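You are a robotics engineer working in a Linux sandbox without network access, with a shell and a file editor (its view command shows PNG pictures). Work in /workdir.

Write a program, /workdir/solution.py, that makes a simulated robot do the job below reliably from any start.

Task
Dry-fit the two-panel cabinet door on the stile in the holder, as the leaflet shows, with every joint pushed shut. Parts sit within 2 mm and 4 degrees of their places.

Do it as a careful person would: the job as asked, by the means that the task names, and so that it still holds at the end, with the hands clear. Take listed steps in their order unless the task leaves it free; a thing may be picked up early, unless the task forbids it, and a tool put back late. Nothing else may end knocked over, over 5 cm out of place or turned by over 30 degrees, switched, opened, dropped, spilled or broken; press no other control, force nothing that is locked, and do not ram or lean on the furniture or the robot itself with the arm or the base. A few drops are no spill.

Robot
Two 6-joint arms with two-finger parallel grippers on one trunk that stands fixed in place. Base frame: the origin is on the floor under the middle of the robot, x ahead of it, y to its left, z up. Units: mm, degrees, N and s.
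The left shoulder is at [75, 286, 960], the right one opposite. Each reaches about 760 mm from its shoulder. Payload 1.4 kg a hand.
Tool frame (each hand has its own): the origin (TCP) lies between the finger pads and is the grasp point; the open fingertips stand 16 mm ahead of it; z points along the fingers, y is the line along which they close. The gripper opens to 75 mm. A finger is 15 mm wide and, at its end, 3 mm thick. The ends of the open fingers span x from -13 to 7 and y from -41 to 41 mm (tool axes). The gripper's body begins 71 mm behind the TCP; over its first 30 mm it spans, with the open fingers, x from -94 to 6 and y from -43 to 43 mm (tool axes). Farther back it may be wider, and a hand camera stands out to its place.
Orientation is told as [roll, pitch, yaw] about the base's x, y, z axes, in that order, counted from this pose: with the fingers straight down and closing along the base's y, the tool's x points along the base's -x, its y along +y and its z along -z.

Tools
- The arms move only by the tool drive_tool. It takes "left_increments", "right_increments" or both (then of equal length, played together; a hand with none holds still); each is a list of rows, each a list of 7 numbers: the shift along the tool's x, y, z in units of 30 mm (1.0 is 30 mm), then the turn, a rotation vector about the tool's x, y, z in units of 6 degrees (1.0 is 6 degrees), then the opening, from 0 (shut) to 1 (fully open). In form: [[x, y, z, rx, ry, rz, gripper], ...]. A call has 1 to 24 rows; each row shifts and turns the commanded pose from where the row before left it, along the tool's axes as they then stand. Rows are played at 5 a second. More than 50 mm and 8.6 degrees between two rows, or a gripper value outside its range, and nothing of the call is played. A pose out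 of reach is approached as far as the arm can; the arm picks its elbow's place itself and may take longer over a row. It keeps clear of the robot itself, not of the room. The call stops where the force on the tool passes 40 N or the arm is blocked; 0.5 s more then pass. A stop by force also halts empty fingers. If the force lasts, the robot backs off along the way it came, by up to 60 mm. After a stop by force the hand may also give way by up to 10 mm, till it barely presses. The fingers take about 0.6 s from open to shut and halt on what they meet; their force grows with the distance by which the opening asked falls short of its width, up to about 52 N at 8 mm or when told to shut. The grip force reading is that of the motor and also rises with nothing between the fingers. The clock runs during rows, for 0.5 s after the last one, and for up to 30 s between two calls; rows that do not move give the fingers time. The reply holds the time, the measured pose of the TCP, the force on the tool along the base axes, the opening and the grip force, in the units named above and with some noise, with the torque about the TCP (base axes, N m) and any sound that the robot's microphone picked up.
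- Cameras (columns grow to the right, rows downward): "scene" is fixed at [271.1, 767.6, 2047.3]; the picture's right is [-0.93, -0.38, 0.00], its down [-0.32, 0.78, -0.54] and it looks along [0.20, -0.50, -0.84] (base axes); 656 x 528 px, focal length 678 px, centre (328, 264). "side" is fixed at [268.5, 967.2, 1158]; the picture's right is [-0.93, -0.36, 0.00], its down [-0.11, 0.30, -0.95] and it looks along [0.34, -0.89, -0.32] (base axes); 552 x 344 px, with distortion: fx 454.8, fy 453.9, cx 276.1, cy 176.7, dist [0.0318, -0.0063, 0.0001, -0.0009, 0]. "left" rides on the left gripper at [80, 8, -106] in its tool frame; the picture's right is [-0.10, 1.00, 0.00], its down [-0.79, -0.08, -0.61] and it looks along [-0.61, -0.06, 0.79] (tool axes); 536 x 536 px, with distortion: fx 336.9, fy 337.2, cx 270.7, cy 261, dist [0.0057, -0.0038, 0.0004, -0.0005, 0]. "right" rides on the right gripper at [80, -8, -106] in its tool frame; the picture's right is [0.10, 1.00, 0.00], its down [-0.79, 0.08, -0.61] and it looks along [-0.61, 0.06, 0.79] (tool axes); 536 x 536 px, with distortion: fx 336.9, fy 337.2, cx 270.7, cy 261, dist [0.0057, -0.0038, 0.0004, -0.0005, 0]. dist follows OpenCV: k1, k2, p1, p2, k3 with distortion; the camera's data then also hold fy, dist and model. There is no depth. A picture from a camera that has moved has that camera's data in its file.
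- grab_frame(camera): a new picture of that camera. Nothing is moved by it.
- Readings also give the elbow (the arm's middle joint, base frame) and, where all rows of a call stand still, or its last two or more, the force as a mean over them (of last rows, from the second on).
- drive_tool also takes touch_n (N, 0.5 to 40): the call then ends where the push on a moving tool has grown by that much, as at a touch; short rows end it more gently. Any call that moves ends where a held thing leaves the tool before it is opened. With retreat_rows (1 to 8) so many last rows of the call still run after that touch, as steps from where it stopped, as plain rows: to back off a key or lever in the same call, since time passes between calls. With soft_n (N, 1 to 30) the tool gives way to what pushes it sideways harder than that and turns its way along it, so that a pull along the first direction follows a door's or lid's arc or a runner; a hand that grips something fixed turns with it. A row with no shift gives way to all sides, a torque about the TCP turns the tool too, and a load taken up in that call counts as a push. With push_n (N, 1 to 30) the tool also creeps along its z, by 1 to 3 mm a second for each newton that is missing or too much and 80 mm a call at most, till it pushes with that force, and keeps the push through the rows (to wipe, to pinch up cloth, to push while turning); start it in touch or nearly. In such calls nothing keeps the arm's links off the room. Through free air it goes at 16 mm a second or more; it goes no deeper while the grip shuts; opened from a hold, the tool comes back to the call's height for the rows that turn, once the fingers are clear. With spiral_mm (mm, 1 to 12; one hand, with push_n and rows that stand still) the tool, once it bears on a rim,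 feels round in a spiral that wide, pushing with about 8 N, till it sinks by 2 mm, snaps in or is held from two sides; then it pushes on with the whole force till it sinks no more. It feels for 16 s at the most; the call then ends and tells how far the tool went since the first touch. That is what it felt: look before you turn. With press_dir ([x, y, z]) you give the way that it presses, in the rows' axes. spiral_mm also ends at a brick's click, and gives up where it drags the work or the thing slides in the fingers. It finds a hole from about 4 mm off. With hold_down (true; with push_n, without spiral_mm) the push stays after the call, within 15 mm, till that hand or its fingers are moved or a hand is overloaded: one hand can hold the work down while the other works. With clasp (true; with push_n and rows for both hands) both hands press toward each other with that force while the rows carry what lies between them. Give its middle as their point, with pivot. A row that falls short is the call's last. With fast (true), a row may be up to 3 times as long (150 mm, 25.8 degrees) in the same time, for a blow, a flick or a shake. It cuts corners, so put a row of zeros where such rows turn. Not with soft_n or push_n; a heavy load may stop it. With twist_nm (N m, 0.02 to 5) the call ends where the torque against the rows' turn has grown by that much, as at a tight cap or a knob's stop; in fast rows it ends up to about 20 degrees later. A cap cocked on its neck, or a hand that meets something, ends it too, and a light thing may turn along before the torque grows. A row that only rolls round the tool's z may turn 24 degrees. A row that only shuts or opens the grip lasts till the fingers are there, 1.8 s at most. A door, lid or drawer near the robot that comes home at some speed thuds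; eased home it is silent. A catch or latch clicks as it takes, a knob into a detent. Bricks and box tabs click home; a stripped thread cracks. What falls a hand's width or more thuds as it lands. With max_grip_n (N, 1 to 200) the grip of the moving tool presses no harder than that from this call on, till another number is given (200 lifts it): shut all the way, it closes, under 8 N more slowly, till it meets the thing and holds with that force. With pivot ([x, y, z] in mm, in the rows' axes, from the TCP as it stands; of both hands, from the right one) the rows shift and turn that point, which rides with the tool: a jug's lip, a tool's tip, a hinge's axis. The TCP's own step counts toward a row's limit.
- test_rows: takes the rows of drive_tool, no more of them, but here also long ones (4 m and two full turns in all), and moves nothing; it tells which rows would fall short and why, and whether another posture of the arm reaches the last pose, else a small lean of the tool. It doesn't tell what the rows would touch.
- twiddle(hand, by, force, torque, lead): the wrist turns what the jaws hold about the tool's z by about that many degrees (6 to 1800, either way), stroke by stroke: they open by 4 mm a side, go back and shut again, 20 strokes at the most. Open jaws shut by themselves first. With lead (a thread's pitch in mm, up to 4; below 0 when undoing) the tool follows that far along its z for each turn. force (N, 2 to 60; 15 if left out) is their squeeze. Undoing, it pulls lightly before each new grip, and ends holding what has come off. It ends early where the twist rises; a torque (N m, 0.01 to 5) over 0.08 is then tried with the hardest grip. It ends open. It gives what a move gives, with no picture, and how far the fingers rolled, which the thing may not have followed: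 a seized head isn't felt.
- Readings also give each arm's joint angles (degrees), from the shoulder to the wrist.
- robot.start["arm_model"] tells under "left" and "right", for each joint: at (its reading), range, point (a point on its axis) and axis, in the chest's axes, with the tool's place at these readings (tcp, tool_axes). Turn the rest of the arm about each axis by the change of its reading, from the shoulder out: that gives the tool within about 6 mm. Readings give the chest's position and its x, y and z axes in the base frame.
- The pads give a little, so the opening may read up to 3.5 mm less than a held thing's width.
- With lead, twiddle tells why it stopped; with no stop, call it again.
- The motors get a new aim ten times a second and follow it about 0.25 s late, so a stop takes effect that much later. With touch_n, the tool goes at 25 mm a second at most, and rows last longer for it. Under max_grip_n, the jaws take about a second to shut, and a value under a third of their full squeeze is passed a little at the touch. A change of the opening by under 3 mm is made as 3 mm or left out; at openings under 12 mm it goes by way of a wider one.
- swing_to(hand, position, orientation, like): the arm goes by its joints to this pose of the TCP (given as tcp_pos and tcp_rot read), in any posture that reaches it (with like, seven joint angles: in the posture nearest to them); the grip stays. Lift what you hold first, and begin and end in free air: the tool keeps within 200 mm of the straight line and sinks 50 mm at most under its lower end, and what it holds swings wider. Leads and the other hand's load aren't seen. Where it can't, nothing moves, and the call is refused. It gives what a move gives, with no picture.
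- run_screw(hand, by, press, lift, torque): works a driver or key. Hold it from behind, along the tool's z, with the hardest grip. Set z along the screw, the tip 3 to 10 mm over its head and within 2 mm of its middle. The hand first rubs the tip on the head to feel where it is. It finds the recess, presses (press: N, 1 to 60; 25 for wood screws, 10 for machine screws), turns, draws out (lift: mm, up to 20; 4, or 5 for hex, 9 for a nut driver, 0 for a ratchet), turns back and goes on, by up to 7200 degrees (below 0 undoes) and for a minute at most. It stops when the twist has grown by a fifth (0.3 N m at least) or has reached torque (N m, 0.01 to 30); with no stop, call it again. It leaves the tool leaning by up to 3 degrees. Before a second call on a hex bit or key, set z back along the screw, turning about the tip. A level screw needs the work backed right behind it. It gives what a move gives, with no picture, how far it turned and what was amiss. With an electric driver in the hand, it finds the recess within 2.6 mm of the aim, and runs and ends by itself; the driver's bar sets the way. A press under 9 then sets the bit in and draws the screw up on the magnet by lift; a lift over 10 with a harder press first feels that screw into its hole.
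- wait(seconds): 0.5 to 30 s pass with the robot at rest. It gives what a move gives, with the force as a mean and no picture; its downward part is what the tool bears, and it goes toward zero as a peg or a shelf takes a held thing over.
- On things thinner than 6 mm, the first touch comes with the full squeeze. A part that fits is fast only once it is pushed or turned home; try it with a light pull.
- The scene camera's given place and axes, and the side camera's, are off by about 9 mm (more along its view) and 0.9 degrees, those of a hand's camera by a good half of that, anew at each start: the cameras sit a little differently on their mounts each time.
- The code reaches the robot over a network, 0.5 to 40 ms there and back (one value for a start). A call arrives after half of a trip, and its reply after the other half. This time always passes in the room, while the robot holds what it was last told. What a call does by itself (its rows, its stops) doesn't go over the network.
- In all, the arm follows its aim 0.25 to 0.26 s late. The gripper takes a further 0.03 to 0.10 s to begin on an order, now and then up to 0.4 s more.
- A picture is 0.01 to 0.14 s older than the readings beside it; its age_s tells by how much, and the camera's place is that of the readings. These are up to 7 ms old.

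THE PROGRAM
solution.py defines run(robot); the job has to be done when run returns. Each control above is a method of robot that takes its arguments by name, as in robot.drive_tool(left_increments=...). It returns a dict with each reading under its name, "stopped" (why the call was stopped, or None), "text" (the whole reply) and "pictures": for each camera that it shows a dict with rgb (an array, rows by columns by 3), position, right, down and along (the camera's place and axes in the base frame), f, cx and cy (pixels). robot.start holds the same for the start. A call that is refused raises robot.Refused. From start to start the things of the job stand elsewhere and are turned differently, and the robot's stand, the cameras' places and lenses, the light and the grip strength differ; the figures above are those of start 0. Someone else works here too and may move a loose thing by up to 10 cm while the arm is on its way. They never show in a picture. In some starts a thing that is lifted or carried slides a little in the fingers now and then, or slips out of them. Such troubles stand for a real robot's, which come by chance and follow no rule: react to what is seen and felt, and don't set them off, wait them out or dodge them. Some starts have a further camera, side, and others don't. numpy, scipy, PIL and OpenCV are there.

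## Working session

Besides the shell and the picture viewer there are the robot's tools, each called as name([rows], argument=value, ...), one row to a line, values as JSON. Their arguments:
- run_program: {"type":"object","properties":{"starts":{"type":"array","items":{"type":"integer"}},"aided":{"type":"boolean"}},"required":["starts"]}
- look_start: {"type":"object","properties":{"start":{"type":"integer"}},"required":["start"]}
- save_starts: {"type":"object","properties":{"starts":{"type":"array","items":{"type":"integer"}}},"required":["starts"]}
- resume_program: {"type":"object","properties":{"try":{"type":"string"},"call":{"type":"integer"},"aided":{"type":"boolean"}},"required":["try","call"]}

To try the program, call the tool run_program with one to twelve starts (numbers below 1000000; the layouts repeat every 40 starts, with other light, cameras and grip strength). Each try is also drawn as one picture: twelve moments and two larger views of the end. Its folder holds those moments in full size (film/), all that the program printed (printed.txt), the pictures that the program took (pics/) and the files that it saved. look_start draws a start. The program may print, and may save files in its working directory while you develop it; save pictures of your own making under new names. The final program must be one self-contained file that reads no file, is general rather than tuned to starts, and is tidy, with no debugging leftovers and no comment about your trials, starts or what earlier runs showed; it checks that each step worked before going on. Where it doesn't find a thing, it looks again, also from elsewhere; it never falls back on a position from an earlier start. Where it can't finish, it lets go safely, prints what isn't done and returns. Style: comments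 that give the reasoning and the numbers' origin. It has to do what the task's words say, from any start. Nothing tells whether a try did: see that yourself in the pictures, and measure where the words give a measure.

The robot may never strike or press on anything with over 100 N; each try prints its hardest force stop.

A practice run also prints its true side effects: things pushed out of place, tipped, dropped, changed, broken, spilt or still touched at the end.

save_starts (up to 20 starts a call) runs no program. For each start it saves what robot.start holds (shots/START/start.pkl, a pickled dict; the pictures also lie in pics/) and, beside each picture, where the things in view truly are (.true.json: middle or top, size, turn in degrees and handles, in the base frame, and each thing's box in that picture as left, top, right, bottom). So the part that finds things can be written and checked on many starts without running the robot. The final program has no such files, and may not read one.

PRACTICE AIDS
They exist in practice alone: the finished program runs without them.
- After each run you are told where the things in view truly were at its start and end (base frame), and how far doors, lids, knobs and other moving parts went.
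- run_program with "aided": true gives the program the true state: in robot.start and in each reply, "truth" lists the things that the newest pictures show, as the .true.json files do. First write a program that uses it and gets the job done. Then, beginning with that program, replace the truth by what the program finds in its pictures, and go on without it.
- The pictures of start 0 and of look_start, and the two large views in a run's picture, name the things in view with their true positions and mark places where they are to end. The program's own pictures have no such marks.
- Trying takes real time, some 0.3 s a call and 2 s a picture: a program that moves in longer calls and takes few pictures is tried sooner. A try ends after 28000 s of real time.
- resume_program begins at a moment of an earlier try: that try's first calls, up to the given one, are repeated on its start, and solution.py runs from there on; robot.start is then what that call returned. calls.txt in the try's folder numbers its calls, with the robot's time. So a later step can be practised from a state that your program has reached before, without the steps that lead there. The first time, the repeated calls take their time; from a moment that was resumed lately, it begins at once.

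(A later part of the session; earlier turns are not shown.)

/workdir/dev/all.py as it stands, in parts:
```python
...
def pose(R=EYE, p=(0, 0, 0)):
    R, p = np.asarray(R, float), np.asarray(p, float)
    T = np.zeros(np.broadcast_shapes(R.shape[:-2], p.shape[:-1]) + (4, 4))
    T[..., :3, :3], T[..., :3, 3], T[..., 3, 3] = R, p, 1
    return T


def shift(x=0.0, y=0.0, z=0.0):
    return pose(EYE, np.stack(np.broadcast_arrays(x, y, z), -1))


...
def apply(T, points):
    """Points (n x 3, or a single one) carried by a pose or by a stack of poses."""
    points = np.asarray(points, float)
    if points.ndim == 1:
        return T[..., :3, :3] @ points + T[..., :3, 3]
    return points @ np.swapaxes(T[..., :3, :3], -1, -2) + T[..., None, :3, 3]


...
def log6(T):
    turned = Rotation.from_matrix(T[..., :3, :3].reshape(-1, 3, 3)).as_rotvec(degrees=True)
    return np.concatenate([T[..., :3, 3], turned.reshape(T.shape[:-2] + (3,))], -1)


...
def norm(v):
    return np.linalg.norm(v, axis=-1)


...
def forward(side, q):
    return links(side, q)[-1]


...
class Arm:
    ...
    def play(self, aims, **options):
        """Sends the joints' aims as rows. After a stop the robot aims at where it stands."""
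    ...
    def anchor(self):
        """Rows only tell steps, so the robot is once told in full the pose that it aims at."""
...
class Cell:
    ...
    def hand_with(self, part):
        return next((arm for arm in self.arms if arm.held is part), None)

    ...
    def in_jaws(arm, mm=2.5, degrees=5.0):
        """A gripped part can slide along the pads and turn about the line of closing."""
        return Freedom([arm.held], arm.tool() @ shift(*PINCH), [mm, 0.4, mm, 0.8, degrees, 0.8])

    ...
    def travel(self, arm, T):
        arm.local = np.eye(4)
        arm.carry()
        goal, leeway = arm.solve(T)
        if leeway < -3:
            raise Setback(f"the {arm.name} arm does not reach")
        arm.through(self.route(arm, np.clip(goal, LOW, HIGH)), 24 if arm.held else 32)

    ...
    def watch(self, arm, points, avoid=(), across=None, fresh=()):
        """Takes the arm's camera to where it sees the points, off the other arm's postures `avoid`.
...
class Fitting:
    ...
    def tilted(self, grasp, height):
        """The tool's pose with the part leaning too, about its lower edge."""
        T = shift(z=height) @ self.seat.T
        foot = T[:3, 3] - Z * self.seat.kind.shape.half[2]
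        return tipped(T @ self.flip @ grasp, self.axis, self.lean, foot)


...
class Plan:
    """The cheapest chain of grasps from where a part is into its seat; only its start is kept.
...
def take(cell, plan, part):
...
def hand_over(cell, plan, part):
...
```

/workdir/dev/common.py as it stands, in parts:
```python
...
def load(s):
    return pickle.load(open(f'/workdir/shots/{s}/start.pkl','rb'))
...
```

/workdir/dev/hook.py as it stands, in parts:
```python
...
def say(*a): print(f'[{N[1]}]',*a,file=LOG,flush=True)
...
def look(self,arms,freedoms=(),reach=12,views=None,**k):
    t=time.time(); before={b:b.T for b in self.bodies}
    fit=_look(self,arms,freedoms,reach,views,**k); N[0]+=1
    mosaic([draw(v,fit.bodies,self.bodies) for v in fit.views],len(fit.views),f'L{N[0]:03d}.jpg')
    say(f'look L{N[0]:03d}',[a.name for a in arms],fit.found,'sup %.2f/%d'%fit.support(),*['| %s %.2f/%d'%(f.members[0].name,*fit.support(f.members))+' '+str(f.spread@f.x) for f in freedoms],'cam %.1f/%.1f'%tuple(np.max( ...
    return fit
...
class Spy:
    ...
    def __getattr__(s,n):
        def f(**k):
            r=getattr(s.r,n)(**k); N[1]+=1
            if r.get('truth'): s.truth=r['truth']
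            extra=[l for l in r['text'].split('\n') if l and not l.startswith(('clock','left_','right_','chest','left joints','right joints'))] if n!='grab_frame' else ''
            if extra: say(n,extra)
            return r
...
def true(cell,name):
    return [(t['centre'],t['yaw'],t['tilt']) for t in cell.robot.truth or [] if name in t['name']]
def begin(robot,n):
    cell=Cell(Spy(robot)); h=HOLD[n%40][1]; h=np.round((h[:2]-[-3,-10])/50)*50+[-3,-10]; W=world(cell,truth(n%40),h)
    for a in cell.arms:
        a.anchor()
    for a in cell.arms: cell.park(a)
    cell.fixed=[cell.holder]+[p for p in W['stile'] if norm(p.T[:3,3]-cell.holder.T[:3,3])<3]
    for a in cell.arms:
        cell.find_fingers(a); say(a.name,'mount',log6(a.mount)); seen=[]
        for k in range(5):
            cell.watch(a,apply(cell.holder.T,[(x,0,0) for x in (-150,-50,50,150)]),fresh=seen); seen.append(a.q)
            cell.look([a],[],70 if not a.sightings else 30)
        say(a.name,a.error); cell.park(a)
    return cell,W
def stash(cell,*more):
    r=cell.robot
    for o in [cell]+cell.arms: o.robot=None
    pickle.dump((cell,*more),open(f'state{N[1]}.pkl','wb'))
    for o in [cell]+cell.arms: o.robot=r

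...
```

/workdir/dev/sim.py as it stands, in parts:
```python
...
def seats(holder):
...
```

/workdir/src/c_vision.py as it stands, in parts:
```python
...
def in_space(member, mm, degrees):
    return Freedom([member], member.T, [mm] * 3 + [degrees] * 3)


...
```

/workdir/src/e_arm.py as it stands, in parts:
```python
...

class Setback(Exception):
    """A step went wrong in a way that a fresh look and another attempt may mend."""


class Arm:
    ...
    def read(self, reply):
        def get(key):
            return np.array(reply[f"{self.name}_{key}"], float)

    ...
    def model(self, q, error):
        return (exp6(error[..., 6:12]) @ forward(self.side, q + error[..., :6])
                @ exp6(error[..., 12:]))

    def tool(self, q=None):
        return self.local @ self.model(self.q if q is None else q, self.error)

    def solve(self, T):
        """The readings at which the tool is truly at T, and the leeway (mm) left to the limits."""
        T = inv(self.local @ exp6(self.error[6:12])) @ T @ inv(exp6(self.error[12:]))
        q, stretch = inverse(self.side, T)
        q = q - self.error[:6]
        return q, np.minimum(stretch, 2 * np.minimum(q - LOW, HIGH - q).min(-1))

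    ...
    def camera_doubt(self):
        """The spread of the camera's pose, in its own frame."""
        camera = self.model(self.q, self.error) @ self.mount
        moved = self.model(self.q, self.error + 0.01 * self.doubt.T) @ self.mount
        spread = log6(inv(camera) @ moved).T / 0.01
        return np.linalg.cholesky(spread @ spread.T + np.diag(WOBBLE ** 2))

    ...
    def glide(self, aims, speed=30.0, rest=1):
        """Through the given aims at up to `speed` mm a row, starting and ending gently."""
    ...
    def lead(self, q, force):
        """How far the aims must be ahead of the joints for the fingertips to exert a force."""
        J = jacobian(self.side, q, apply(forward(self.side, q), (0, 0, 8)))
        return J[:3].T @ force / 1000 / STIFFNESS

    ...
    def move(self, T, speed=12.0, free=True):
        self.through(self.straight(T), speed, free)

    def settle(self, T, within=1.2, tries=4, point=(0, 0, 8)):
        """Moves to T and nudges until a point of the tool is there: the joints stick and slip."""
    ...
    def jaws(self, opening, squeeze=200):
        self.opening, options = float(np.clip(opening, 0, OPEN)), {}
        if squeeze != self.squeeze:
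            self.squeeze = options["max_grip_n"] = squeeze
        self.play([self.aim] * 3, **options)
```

```bash
cd /workdir && python - <<'E'
import re
p='src/e_arm.py'; s=open(p).read()
s=s.replace("""        spread = log6(inv(camera) @ moved).T / 0.01
""","""        if self.loaded:
            flexed = self.model(self.q + 0.01 * np.diag(FLEX), self.error) @ self.mount
            moved = np.vstack([moved, flexed])
        spread = log6(inv(camera) @ moved).T / 0.01
""")
s=s.replace("""

class Setback""","""FLEX = np.array([0.3, 0.6, 0.6, 2.5, 1.5, 1.0])          # unread give of the joints under a push


class Setback""")
open(p,'w').write(s)
p='dev/hook.py'; s=open(p).read()
s+='''
def unstash(robot,path):
    cell,*more=pickle.load(open(path,'rb')); r=Spy(robot); N[1]=int(path.split('state')[-1][:-4]); N[0]=N[1]
    for o in [cell]+cell.arms: o.robot=r
    K={(tuple(k.shape.half)):k for k in (TENON_KIND,NARROW_KIND,WIDE_KIND,STILE_KIND,PANEL_KIND)}
    SH={tuple(s.half):s for s in (STILE,NARROW_RAIL,WIDE_RAIL,HOLDER,PANEL,BLOCK,STAND,TENON)}
    for b in cell.bodies:
        b.shape=SH.get(tuple(b.shape.half),b.shape)
        if hasattr(b,'kind'): b.kind=K[tuple(b.shape.half)]
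    return (cell,*more)
'''
s=s.replace("""    cell=Cell(Spy(robot)); h=""","""    cell=Cell(Spy(robot)); h=""")
open(p,'w').write(s)
E
cat > solution.py <<'E'
import os; os.environ['OMP_NUM_THREADS']='1'
import sys; sys.path.insert(0,'/workdir/dev')
from hook import *
@guarded
def run(robot):
    n=int(os.getcwd().split('start')[-1]); cell,W=begin(robot,n); S=seats(cell.holder); stash(cell,W)
    for seat in S[1:3]:
        part=min((p for p in W['tenon'] if p.carrier),key=lambda p:p.T[0,3])
        while True:
            P=Plan(cell,part,seat); say('plan',P.cost,P.arm.name,log6(P.grasp.T))
            if not cell.hand_with(part): take(cell,P,part)
            elif P.way: break
            else: hand_over(cell,P,part)
        arm,way=P.arm,P.way
        T=way.tilted(arm.grasp,seat.entry+12); q=arm.solve(T)[0]
        cell.watch(arm.other,apply(seat.T,[(x,0,z) for x in(-15,15) for z in(0,30)]),avoid=[q],across=(T@arm.mount)[:3,2])
        cell.travel(arm,T)
        err=lambda:log6(inv(seat.T@way.flip)@part.T)*1
        tip=lambda:part.T[:3,3]-19.5*part.T[:3,2]*np.sign(part.T[2,2])-seat.T[:3,3]
        for h in (6,3):
            cell.look([arm,arm.other],[cell.in_jaws(arm)],12); say('tip',tip(),err()[3:])
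            arm.settle(way.tilted(arm.grasp,seat.entry+h),within=.8); say('  tip',tip())
        arm.loaded=True
        arm.move(way.tilted(arm.grasp,seat.entry-8),speed=3,free=False); say('down',tip(),arm.force)
        cell.look([arm,arm.other],[cell.in_jaws(arm)],8); say('tip',tip(),err()[3:])
        local=arm.local; home=arm.solve(way.tilted(arm.grasp,0))[0]; stash(cell,W)
        say('q',home,'lead20',arm.lead(home,-Z*20))
        for F in (0,3,6,9,12,16,20,24,28):
            try: arm.glide([home+arm.sag+arm.lead(home,-Z*F)],speed=5,rest=2)
            except Setback as e: say('stop',F); break
            say('F',F,tip(),arm.force,'lag',arm.aim-arm.q-arm.sag,'mm',norm(forward(arm.side,arm.aim)[:3,3]-forward(arm.side,arm.q)[:3,3]))
            cell.look([arm,arm.other],[cell.in_jaws(arm)],14); T=arm.tool(); keep=arm.local; arm.local=local; dq=arm.solve(T)[0]-arm.q; arm.local=keep
            say('   tip',tip(),err()[3:],'flex',dq,[t for t in true(cell,'tenon') if t[0][2]>780])
        arm.glide([arm.q+arm.sag],speed=10); arm.held=None; arm.jaws(36); arm.loaded=False
        arm.move(shift(z=15)@arm.tool()@shift(z=-30)); cell.look([arm,arm.other],[in_space(part,2,2)],12); say('tip',tip(),err()[3:],[t for t in true(cell,'tenon') if t[0][2]>780],true(cell,'stile'))
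        cell.fixed.append(part)
E
```

```text
(no output)
```

run_program(starts=[36], aided=true)

```text
start 36: the program ran to its end; ended at 208 s after 147 calls; force stops 0; side effects: none; picture: runs/013_start36/film.png
truly, at the start (base frame, mm): door stile middle [488.0, -104.0, 750.0], turned -83.0 degrees; narrow rail middle [424.0, 133.0, 750.0], turned -83.0 degrees; wide rail middle [510.0, 212.0, 750.0], turned -90.0 degrees; narrow rail middle [479.0, 326.0, 750.0], turned -65.0 degrees; beech tenon middle [377.0, -353.0, 765.0], turned -86.0 degrees; beech tenon middle [381.0, -419.0, 765.0], turned -86.0 degrees; beech tenon middle [427.0, -350.0, 765.0], turned -86.0 degrees; beech tenon middle [431.0, -415.0, 765.0], turned -86.0 degrees; beech tenon middle [477.0, -346.0, 765.0], turned -86.0 degrees; beech tenon middle [481.0, -412.0, 765.0], turned -86.0 degrees; door panel middle [697.0, -314.0, 818.0], turned -77.0 degrees; door panel middle [751.0, -301.0, 818.0], turned -77.0 degrees; door stile middle [597.0, -110.0, 774.0], turned -90.0 degrees; tenon block middle [429.0, -382.0, 749.0], turned -86.0 degrees
truly, at the end (base frame, mm): door stile middle [488.0, -104.0, 750.0], turned -83.0 degrees; narrow rail middle [424.0, 133.0, 750.0], turned -83.0 degrees; wide rail middle [510.0, 212.0, 750.0], turned -90.0 degrees; narrow rail middle [479.0, 326.0, 750.0], turned -65.0 degrees; beech tenon middle [597.0, 48.0, 798.0], turned -90.0 degrees; beech tenon middle [597.0, -109.0, 797.0], turned -91.0 degrees; beech tenon middle [427.0, -350.0, 765.0], turned -86.0 degrees; beech tenon middle [431.0, -415.0, 765.0], turned -86.0 degrees; beech tenon middle [477.0, -346.0, 765.0], turned -86.0 degrees;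 beech tenon middle [481.0, -412.0, 765.0], turned -86.0 degrees; door panel middle [697.0, -314.0, 818.0], turned -77.0 degrees; door panel middle [751.0, -301.0, 818.0], turned -77.0 degrees; door stile middle [597.0, -110.0, 774.0], turned -90.0 degrees; leaflet middle [760.0, 175.0, 873.0], turned -91.0 degrees; panel stand middle [727.0, -307.0, 753.0], turned -77.0 degrees; tenon block middle [429.0, -382.0, 749.0], turned -86.0 degrees
```

```bash
cd /workdir; ./trc 36 | grep -v 'look L' | tail -62
```

```text
[84] F 9 [-0.8 1.5 -12.] [-1.9 -0.3 9.4] lag [-0.2 4.5 2.5 6.4 -2.2 0.2] mm 87.27572505882034
[86] tip [-0.3 1.1 -10.3] [-1.2 -0.3 0.2] flex [0.1 -0.5 0.3 -0.3 0.6 -0.] [([597.0, 48.0, 806.0], -90.0, 1)]
[87] F 12 [-2.3 -0.2 -19.7] [-1.6 -0.8 10.7] lag [-0.2 4.9 3.5 8.6 -2.7 -0.] mm 106.02442243268261
[89] tip [-0.8 0.6 -18.3] [-1.5 -0.4 0.2] flex [0.1 -0.7 0.6 -0.9 0.5 -0.1] [([597.0, 48.0, 798.0], -90.0, 1)]
[90] drive_tool ['stops so far: 1', 'stopped in row 12 (right hand): the arm was blocked (hand on something outside); the commanded pose is now the measured one']
[90] stop 16
[91] drive_tool ['stops so far: 1']
[92] drive_tool ['stops so far: 1']
[93] drive_tool ['stops so far: 1']
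[95] tip [2.1 2.3 -12.1] [-0.6 -0. -0.3] [([597.0, 48.0, 798.0], -90.0, 1)] [([488.0, -104.0, 750.0], -83.0, 90), ([597.0, -110.0, 774.0], -90.0, 0)]
[95] plan 0.3 right [0. -5.4 18.3 -107.3 107.3 33.8]
[96] drive_tool ['stops so far: 1']
[97] drive_tool ['stops so far: 1']
[98] drive_tool ['stops so far: 1']
[100] drive_tool ['stops so far: 1']
[101] drive_tool ['stops so far: 1']
[103] drive_tool ['stops so far: 1']
[104] drive_tool ['stops so far: 1']
[105] drive_tool ['stops so far: 1']
[106] drive_tool ['stops so far: 1']
[107] plan 0.3484547942627913 right [0. -6.2 17.3 -110. 109.9 30.]
[108] drive_tool ['stops so far: 1']
[109] drive_tool ['stops so far: 1']
[110] drive_tool ['stops so far: 1']
[112] tip [-2.3 1.9 5.7] [-4.7 1.1 0.4]
[113] drive_tool ['stops so far: 1']
[114] drive_tool ['stops so far: 1']
[115] drive_tool ['stops so far: 1']
[116] drive_tool ['stops so far: 1']
[116] tip [0.5 0.6 5.9]
[118] tip [0.7 0.6 5.4] [0.6 0.1 0.]
[119] drive_tool ['stops so far: 1']
[120] drive_tool ['stops so far: 1']
[121] drive_tool ['stops so far: 1']
[122] drive_tool ['stops so far: 1']
[123] drive_tool ['stops so far: 1']
[123] tip [-1.1 -0.4 1.4]
[124] drive_tool ['stops so far: 1']
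[124] down [1.3 0.7 -3.] [-2.2 -1.2 2.8]
[126] tip [0.5 1. -2.1] [-0.3 0. 0.3]
[126] q [21.8 50.8 73.3 20. 101.3 21.9] lead20 [0. 7.9 5. 12.8 -1.7 -0.4]
[127] drive_tool ['stops so far: 1']
[127] F 0 [1. 0.4 -2.7] [-1.7 -0.6 6.1] lag [0. 1.3 1.5 -2.7 0. 0.2] mm 10.562417050115506
[129] tip [0.4 1. -2.2] [0. -0.1 0.4] flex [0.1 -0.3 0.5 -0.4 0.1 -0.1] [([597.0, 48.0, 798.0], -90.0, 0), ([598.0, -109.0, 814.0], -91.0, 0)]
[130] drive_tool ['stops so far: 1']
[130] F 3 [-0.6 0.3 -9.] [-2.1 0. 6.4] lag [0.1 2.3 1.1 0.7 -0.1 0.2] mm 26.171964928766993
[132] tip [-0.2 0.5 -8.4] [-0.8 0.1 0.7] flex [0. -0.2 0. 0. -0.2 -0.2] [([597.0, 48.0, 798.0], -90.0, 1), ([597.0, -109.0, 808.0], -91.0, 0)]
[133] drive_tool ['stops so far: 1']
[133] F 6 [-0.8 0.3 -11.2] [-2.8 -1.8 7.6] lag [0.1 3.3 1.6 3. -0.1 0.1] mm 47.09889543490553
[135] tip [-0.4 0.5 -9.9] [-1.2 0.1 0.6] flex [0.1 -0.1 -0.4 0.4 -0.1 -0.1] [([597.0, 48.0, 798.0], -90.0, 1), ([597.0, -109.0, 806.0], -91.0, 0)]
[136] drive_tool ['stops so far: 1']
[136] F 9 [-0.9 0.6 -11.6] [-0.4 0.1 11.3] lag [0.1 4.3 2.3 4.9 -0.5 0.] mm 68.8271656415705
[138] tip [-0.5 0.5 -10.3] [-1.9 0. 0.7] flex [0. -0.1 -0.6 0.6 -0.1 -0.1] [([597.0, 48.0, 798.0], -90.0, 1), ([597.0, -109.0, 806.0], -91.0, 0)]
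[139] drive_tool ['stops so far: 1']
[139] F 12 [-2.1 0.3 -18.3] [0. 0.7 11.9] lag [0. 4.8 2.6 7.6 -0.7 -0.1] mm 84.97769829402904
[141] tip [-0.8 0.3 -17.3] [-1.8 0. 0.5] flex [0. -0.2 -0.6 0.4 0. -0.1] [([597.0, 48.0, 798.0], -90.0, 1), ([597.0, -109.0, 799.0], -91.0, 0)]
[142] drive_tool ['stops so far: 2', 'stopped in row 11 (right hand): the arm was blocked (hand on something outside); the commanded pose is now the measured one']
[142] stop 16
[143] drive_tool ['stops so far: 2']
[144] drive_tool ['stops so far: 2']
[145] drive_tool ['stops so far: 2']
[147] tip [-0. 0.9 -11.5] [-0.8 0.1 0.3] [([597.0, 48.0, 798.0], -90.0, 1), ([597.0, -109.0, 797.0], -91.0, 1)] [([488.0, -104.0, 750.0], -83.0, 90), ([597.0, -110.0, 774.0], -90.0, 0)]
```

```bash
cd /workdir && ls runs/013_start36/*.pkl && python - <<'E'
p='dev/hook.py'; s=open(p).read()
s=s.replace("""'left joints','right joints'""","""'left joints','right joints','stops so far'""")
open(p,'w').write(s)
E
cat > solution.py <<'E'
import os; os.environ['OMP_NUM_THREADS']='1'
import sys; sys.path.insert(0,'/workdir/dev')
from hook import *
@guarded
def run(robot):
    cell,W=unstash(robot,'/workdir/runs/013_start36/state40.pkl')
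    arm=cell.right; arm.jaws(0)
    for pitch in (30,55,75):
        T=pose(rz(20)@ry(-pitch)@DOWN,(597,-230,797))@shift(6,0,-16)
        cell.travel(arm,shift(z=25)@T); cell.look([arm],[],20); arm.settle(shift(z=5)@T); q=arm.solve(T)[0]
        for F in (3,8,12,16,20,25,30,35):
            try: arm.glide([q+arm.sag+arm.lead(q,-Z*F)],speed=8,rest=2)
            except Setback as e: say('stop',F); break
            say(pitch,'F',F,apply(arm.tool(),(-6,0,16)),arm.force,'lag',arm.aim-arm.q-arm.sag,'mm %d'%norm(forward(arm.side,arm.aim)[:3,3]-forward(arm.side,arm.q)[:3,3]))
        arm.move(shift(z=25)@T,free=False)
        arm.settle(shift(z=2)@T)
        d=(forward(-1,q)[:3,:3].T@(-Z)).tolist()
        for F in (10,20,30):
            r=cell.robot.drive_tool(right_increments=[[0]*7]*10,push_n=F,press_dir=d); arm.read(r)
            say('push_n',F,apply(arm.tool(),(-6,0,16)),arm.force,r['clock'])
        arm.anchor(); arm.move(shift(z=25)@T,free=False)
E
```

```text
runs/013_start36/state126.pkl
runs/013_start36/state40.pkl
runs/013_start36/state74.pkl
```

resume_program(try="013_start36", call=40, aided=true)

```text
start 36: the program ran to its end; ended at 179 s after 63 calls; force stops 2, the hardest at 45 N; side effects: none; picture: runs/014_start36/film.png
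truly, at the start (base frame, mm): door stile middle [488.0, -104.0, 750.0], turned -83.0 degrees; narrow rail middle [424.0, 133.0, 750.0], turned -83.0 degrees; wide rail middle [510.0, 212.0, 750.0], turned -90.0 degrees; narrow rail middle [479.0, 326.0, 750.0], turned -65.0 degrees; beech tenon middle [377.0, -353.0, 765.0], turned -86.0 degrees; beech tenon middle [381.0, -419.0, 765.0], turned -86.0 degrees; beech tenon middle [427.0, -350.0, 765.0], turned -86.0 degrees; beech tenon middle [431.0, -415.0, 765.0], turned -86.0 degrees; beech tenon middle [477.0, -346.0, 765.0], turned -86.0 degrees; beech tenon middle [481.0, -412.0, 765.0], turned -86.0 degrees; door panel middle [697.0, -314.0, 818.0], turned -77.0 degrees; door panel middle [751.0, -301.0, 818.0], turned -77.0 degrees; door stile middle [597.0, -110.0, 774.0], turned -90.0 degrees; tenon block middle [429.0, -382.0, 749.0], turned -86.0 degrees
truly, at the end (base frame, mm): door stile middle [488.0, -104.0, 750.0], turned -83.0 degrees; narrow rail middle [424.0, 133.0, 750.0], turned -83.0 degrees; wide rail middle [510.0, 212.0, 750.0], turned -90.0 degrees; narrow rail middle [479.0, 326.0, 750.0], turned -65.0 degrees; beech tenon middle [377.0, -353.0, 765.0], turned -86.0 degrees; beech tenon middle [381.0, -419.0, 765.0], turned -86.0 degrees; beech tenon middle [427.0, -350.0, 765.0], turned -86.0 degrees; beech tenon middle [431.0, -415.0, 765.0], turned -86.0 degrees; beech tenon middle [477.0, -346.0, 765.0], turned -86.0 degrees; beech tenon middle [481.0, -412.0, 765.0], turned -86.0 degrees; door panel middle [697.0, -314.0, 818.0], turned -77.0 degrees; door panel middle [751.0, -301.0, 818.0], turned -77.0 degrees; door stile middle [597.0, -110.0, 774.0], turned -90.0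 degrees; panel stand middle [727.0, -307.0, 753.0], turned -77.0 degrees; tenon block middle [429.0, -382.0, 749.0], turned -86.0 degrees; leaflet middle [760.0, 175.0, 873.0], turned -91.0 degrees
EXC
```

```bash
cd /workdir; ls runs | tail -2; ./trc 36 | grep -v 'look L' | tail -62
```

```text
013_start36
014_start36
[49] 30 F 3 [598.7 -230.1 802.9] [-2. -0.6 5.5] lag [-0. 1.8 0.8 1.5 0.2 0.1] mm 27
[50] 30 F 8 [598.1 -230.4 801.2] [-1.6 -0.7 8.9] lag [-0. 3.4 2.1 4. 0.5 -0.] mm 59
[51] 30 F 12 [596.9 -230.7 799.6] [-0.9 -0.7 12.8] lag [-0. 4.9 2.5 6.5 0.8 0.] mm 84
[52] 30 F 16 [595.7 -230.8 797.9] [0.8 -0.4 16.4] lag [-0.1 6.2 3.6 8.4 1.1 -0.1] mm 108
[53] 30 F 20 [593.5 -231.3 794.9] [-0.5 0.4 20.] lag [-0. 7.4 4.3 10.5 1.5 -0.1] mm 131
[54] drive_tool ['stopped in row 8 (right hand): the arm was blocked (hand on something outside); the commanded pose is now the measured one']
[54] stop 25
[61] push_n 10 [588.4 -230.6 796.5] [-11.9 -1.3 12.6] 116.5
[62] push_n 20 [588.3 -230.6 794.9] [-16.7 -1.7 19.9] 119.0
[63] push_n 30 [589.1 -230.1 793.] [-22.3 -3.6 28.2] 121.6
[73] 55 F 3 [601.9 -229.7 803.2] [0.3 0. 3.9] lag [0. 1.3 0.8 4.3 0.4 0.1] mm 36
[74] 55 F 8 [601.4 -230.8 800.8] [1.1 -0.1 7.5] lag [0.1 2.8 2.2 9.4 1.1 0.1] mm 81
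[75] drive_tool ['stopped in row 9 (right hand): the arm was blocked (hand on something outside); the commanded pose is now the measured one']
[75] stop 12
[82] push_n 10 [602.7 -228.6 801.7] [-5.8 -0.7 11.3] 148.2
[83] push_n 20 [603. -228.7 799.6] [-17.8 -3.9 22.5] 150.7
[84] drive_tool ['stopped in row 4 (right hand): the force on the tool passed its limit at 42 N (the readings are from after the stop); the commanded pose is now the measured one']
[84] push_n 30 [603.5 -227.2 807.1] [-1.4 -1.5 2.9] 151.9
[94] 75 F 3 [598.1 -230.7 806.9] [-7. -1.5 20.2] lag [0.3 3.2 0.5 1.8 0.5 -1.2] mm 43
[95] 75 F 8 [598.3 -231.3 802.9] [-3.1 0.3 22.7] lag [0.2 4.9 2.1 7. 0.5 -1.1] mm 90
[96] 75 F 12 [596.2 -230.8 798.4] [0.5 -0.2 24.9] lag [-0. 6.2 2.8 11.5 0.3 -0.7] mm 125
[97] 75 F 16 [593.9 -231.2 791.8] [-1.8 -0.6 26.7] lag [-0. 7.1 3.7 16.1 0.5 -0.6] mm 158
[98] drive_tool ['stopped in row 10 (right hand): the arm was blocked (hand on something outside); the commanded pose is now the measured one']
[98] stop 20
[103] drive_tool ['stopped in row 2 (right hand): the force on the tool passed its limit at 45 N (the readings are from after the stop); the commanded pose is now the measured one']
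[103] Traceback (most recent call last):
 File "/workdir/dev/hook.py", line 48, in run
 try: f(robot)
 ~^^^^^^^
 File "solution.py", line 16, in run
 arm.settle(shift(z=2)@T)
 ~~~~~~~~~~^^^^^^^^^^^^^^
 File "/workdir/dev/all.py", line 824, in settle
 self.glide([self.aim + 0.8 * (goal - self.q)])
 ~~~~~~~~~~^^^^^^^^^^^^^^^^^^^^^^^^^^^^^^^^^^^^
 File "/workdir/dev/all.py", line 787, in glide
 self.play(np.vstack([rows] + [rows[-1]] * rest))
 ~~~~~~~~~^^^^^^^^^^^^^^^^^^^^^^^^^^^^^^^^^^^^^^^
 File "/workdir/dev/all.py", line 761, in play
 raise Setback(f"the {self.name} arm was stopped: {reply['stopped']}")
core.Setback: the right arm was stopped: stopped in row 2 (right hand): the force on the tool passed its limit at 45 N (the readings are from after the stop); the commanded pose is now the measured one
```

```bash
cd /workdir && cat > solution.py <<'E'
import os; os.environ['OMP_NUM_THREADS']='1'
import sys; sys.path.insert(0,'/workdir/dev')
from hook import *
@guarded
def run(robot):
    cell,W=unstash(robot,'/workdir/runs/013_start36/state40.pkl')
    arm=cell.right; arm.jaws(0)
    for pitch in (52,):
        T=pose(rz(20)@ry(-pitch)@DOWN,(597,-230,797))@shift(6,0,-16)
        cell.travel(arm,shift(z=25)@T); cell.look([arm],[],20); q=arm.solve(T)[0]
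        for F,n,rest,opt in ((20,8,0,{}),(28,10,0,{}),(28,24,0,{}),(28,10,6,{}),(28,4,0,dict(fast=True)),(28,12,3,dict(soft_n=30)),(28,12,3,dict(push_n=28)),(28,12,3,dict(touch_n=38))):
            arm.settle(shift(z=5)@T); a=q+arm.sag+arm.lead(q,-Z*3); arm.glide([a],speed=5)
            b=q+arm.sag+arm.lead(q,-Z*F)
            if 'push_n' in opt: opt['press_dir']=(forward(-1,q)[:3,:3].T@(-Z)).tolist()
            try: arm.play(np.vstack([np.linspace(a,b,n+1)[1:]]+[b]*rest),**opt)
            except Setback as e: pass
            except robot.Refused as e: say('refused',e)
            say(F,n,rest,opt,apply(arm.tool(),(-6,0,16)),arm.force,'lag',arm.aim-arm.q-arm.sag,'sag',arm.sag)
            if opt and 'fast' not in opt: arm.anchor()
            arm.glide([arm.q+arm.sag],speed=30)
            arm.move(shift(z=20)@T,free=False)
E
```

```text
(no output)
```

resume_program(try="013_start36", call=40)

```text
start 36: the program ran to its end; ended at 209 s after 78 calls; force stops 0; side effects: none; picture: runs/015_start36/film.png
truly, at the start (base frame, mm): door stile middle [488.0, -104.0, 750.0], turned -83.0 degrees; narrow rail middle [424.0, 133.0, 750.0], turned -83.0 degrees; wide rail middle [510.0, 212.0, 750.0], turned -90.0 degrees; narrow rail middle [479.0, 326.0, 750.0], turned -65.0 degrees; beech tenon middle [377.0, -353.0, 765.0], turned -86.0 degrees; beech tenon middle [381.0, -419.0, 765.0], turned -86.0 degrees; beech tenon middle [427.0, -350.0, 765.0], turned -86.0 degrees; beech tenon middle [431.0, -415.0, 765.0], turned -86.0 degrees; beech tenon middle [477.0, -346.0, 765.0], turned -86.0 degrees; beech tenon middle [481.0, -412.0, 765.0], turned -86.0 degrees; door panel middle [697.0, -314.0, 818.0], turned -77.0 degrees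; door panel middle [751.0, -301.0, 818.0], turned -77.0 degrees; door stile middle [597.0, -110.0, 774.0], turned -90.0 degrees; tenon block middle [429.0, -382.0, 749.0], turned -86.0 degrees
truly, at the end (base frame, mm): door stile middle [488.0, -104.0, 750.0], turned -83.0 degrees; narrow rail middle [424.0, 133.0, 750.0], turned -83.0 degrees; wide rail middle [510.0, 212.0, 750.0], turned -90.0 degrees; narrow rail middle [479.0, 326.0, 750.0], turned -65.0 degrees; beech tenon middle [377.0, -353.0, 765.0], turned -86.0 degrees; beech tenon middle [381.0, -419.0, 765.0], turned -86.0 degrees; beech tenon middle [427.0, -350.0, 765.0], turned -86.0 degrees; beech tenon middle [431.0, -415.0, 765.0], turned -86.0 degrees; beech tenon middle [477.0, -346.0, 765.0], turned -86.0 degrees; beech tenon middle [481.0, -412.0, 765.0], turned -86.0 degrees; door panel middle [697.0, -314.0, 818.0], turned -77.0 degrees; door panel middle [751.0, -301.0, 818.0], turned -77.0 degrees; door stile middle [597.0, -110.0, 774.0], turned -90.0 degrees; panel stand middle [727.0, -307.0, 753.0], turned -77.0 degrees; tenon block middle [429.0, -382.0, 749.0], turned -86.0 degrees; leaflet middle [760.0, 175.0, 873.0], turned -91.0 degrees
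```

```bash
cd /workdir && ./trc 36 | grep -v 'look L' | tail -62
```

```text
[50] drive_tool ['stopped in row 8 (right hand): the arm was blocked (hand on something outside); the commanded pose is now the measured one']
[50] 20 8 0 {} [605.6 -230.4 806.7] [-3.8 0.1 2.5] lag [-0. -0.2 0.1 -0.2 -0. -0.] sag [0. 0.2 -0.1 0.2 0. 0.]
[59] drive_tool ['stopped in row 10 (right hand): the arm was blocked (hand on something outside); the commanded pose is now the measured one']
[59] 28 10 0 {} [609.6 -228.1 805.7] [-0.2 -0.1 3.1] lag [-0. -0.1 -0.2 -0.1 -0. -0.1] sag [0. 0.1 0.2 0.1 0. 0.1]
[68] drive_tool ['stopped in row 24 (right hand): the arm was blocked (hand on something outside); the commanded pose is now the measured one']
[68] 28 24 0 {} [586.7 -220. 796.4] [-16.4 -2.8 13.9] lag [-0.1 -0.2 -0.5 2.2 -0.1 0.] sag [0.1 0.2 0.5 -2.2 0.1 -0.]
[77] drive_tool ['stopped in row 13 (right hand): the arm was blocked (hand on something outside); the commanded pose is now the measured one']
[77] 28 10 6 {} [585.5 -223.7 795.4] [-13.4 -1.5 10.2] lag [-0. -0.3 -0.7 3. -0.4 0.1] sag [0. 0.3 0.7 -3. 0.4 -0.1]
[86] drive_tool ['stopped in row 4 (right hand): the arm was blocked (hand on something outside); the commanded pose is now the measured one']
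[86] 28 4 0 {'fast': True} [580.7 -225.4 789.3] [-5.3 -1.4 8.] lag [0.1 -0.3 -0.7 3. -0.6 0.2] sag [-0.1 0.3 0.7 -3. 0.6 -0.2]
[95] drive_tool ['stopped in row 15 (right hand): the arm was blocked (hand on something outside); the commanded pose is now the measured one']
[95] 28 12 3 {'soft_n': 30} [584.2 -218.6 790.8] [-8.3 -1. 4.4] lag [0.1 -0.2 -0.7 3. -0.7 0.2] sag [-0.1 0.2 0.7 -3. 0.7 -0.2]
[105] drive_tool ['stopped in row 10 (right hand): the arm was blocked (hand on something outside); the commanded pose is now the measured one']
[105] 28 12 3 {'push_n': 28, 'press_dir': [0.8233339990831369, -0.037894528882603674, 0.5662906768034723]} [603.7 -229. 804.7] [-7. -0.7 4.1] lag [0.1 -0.1 -0.5 2.1 -0.6 0.1] sag [-0.1 0.1 0.5 -2.1 0.6 -0.1]
[115] drive_tool ['stopped in row 15 (right hand): the arm was blocked (hand on something outside); the commanded pose is now the measured one']
[115] 28 12 3 {'touch_n': 38} [612.5 -230.3 808.6] [-4.6 -0.2 4.7] lag [0.1 -0.1 -0.3 1.4 -0.4 0.1] sag [-0.1 0.1 0.3 -1.4 0.4 -0.1]
```

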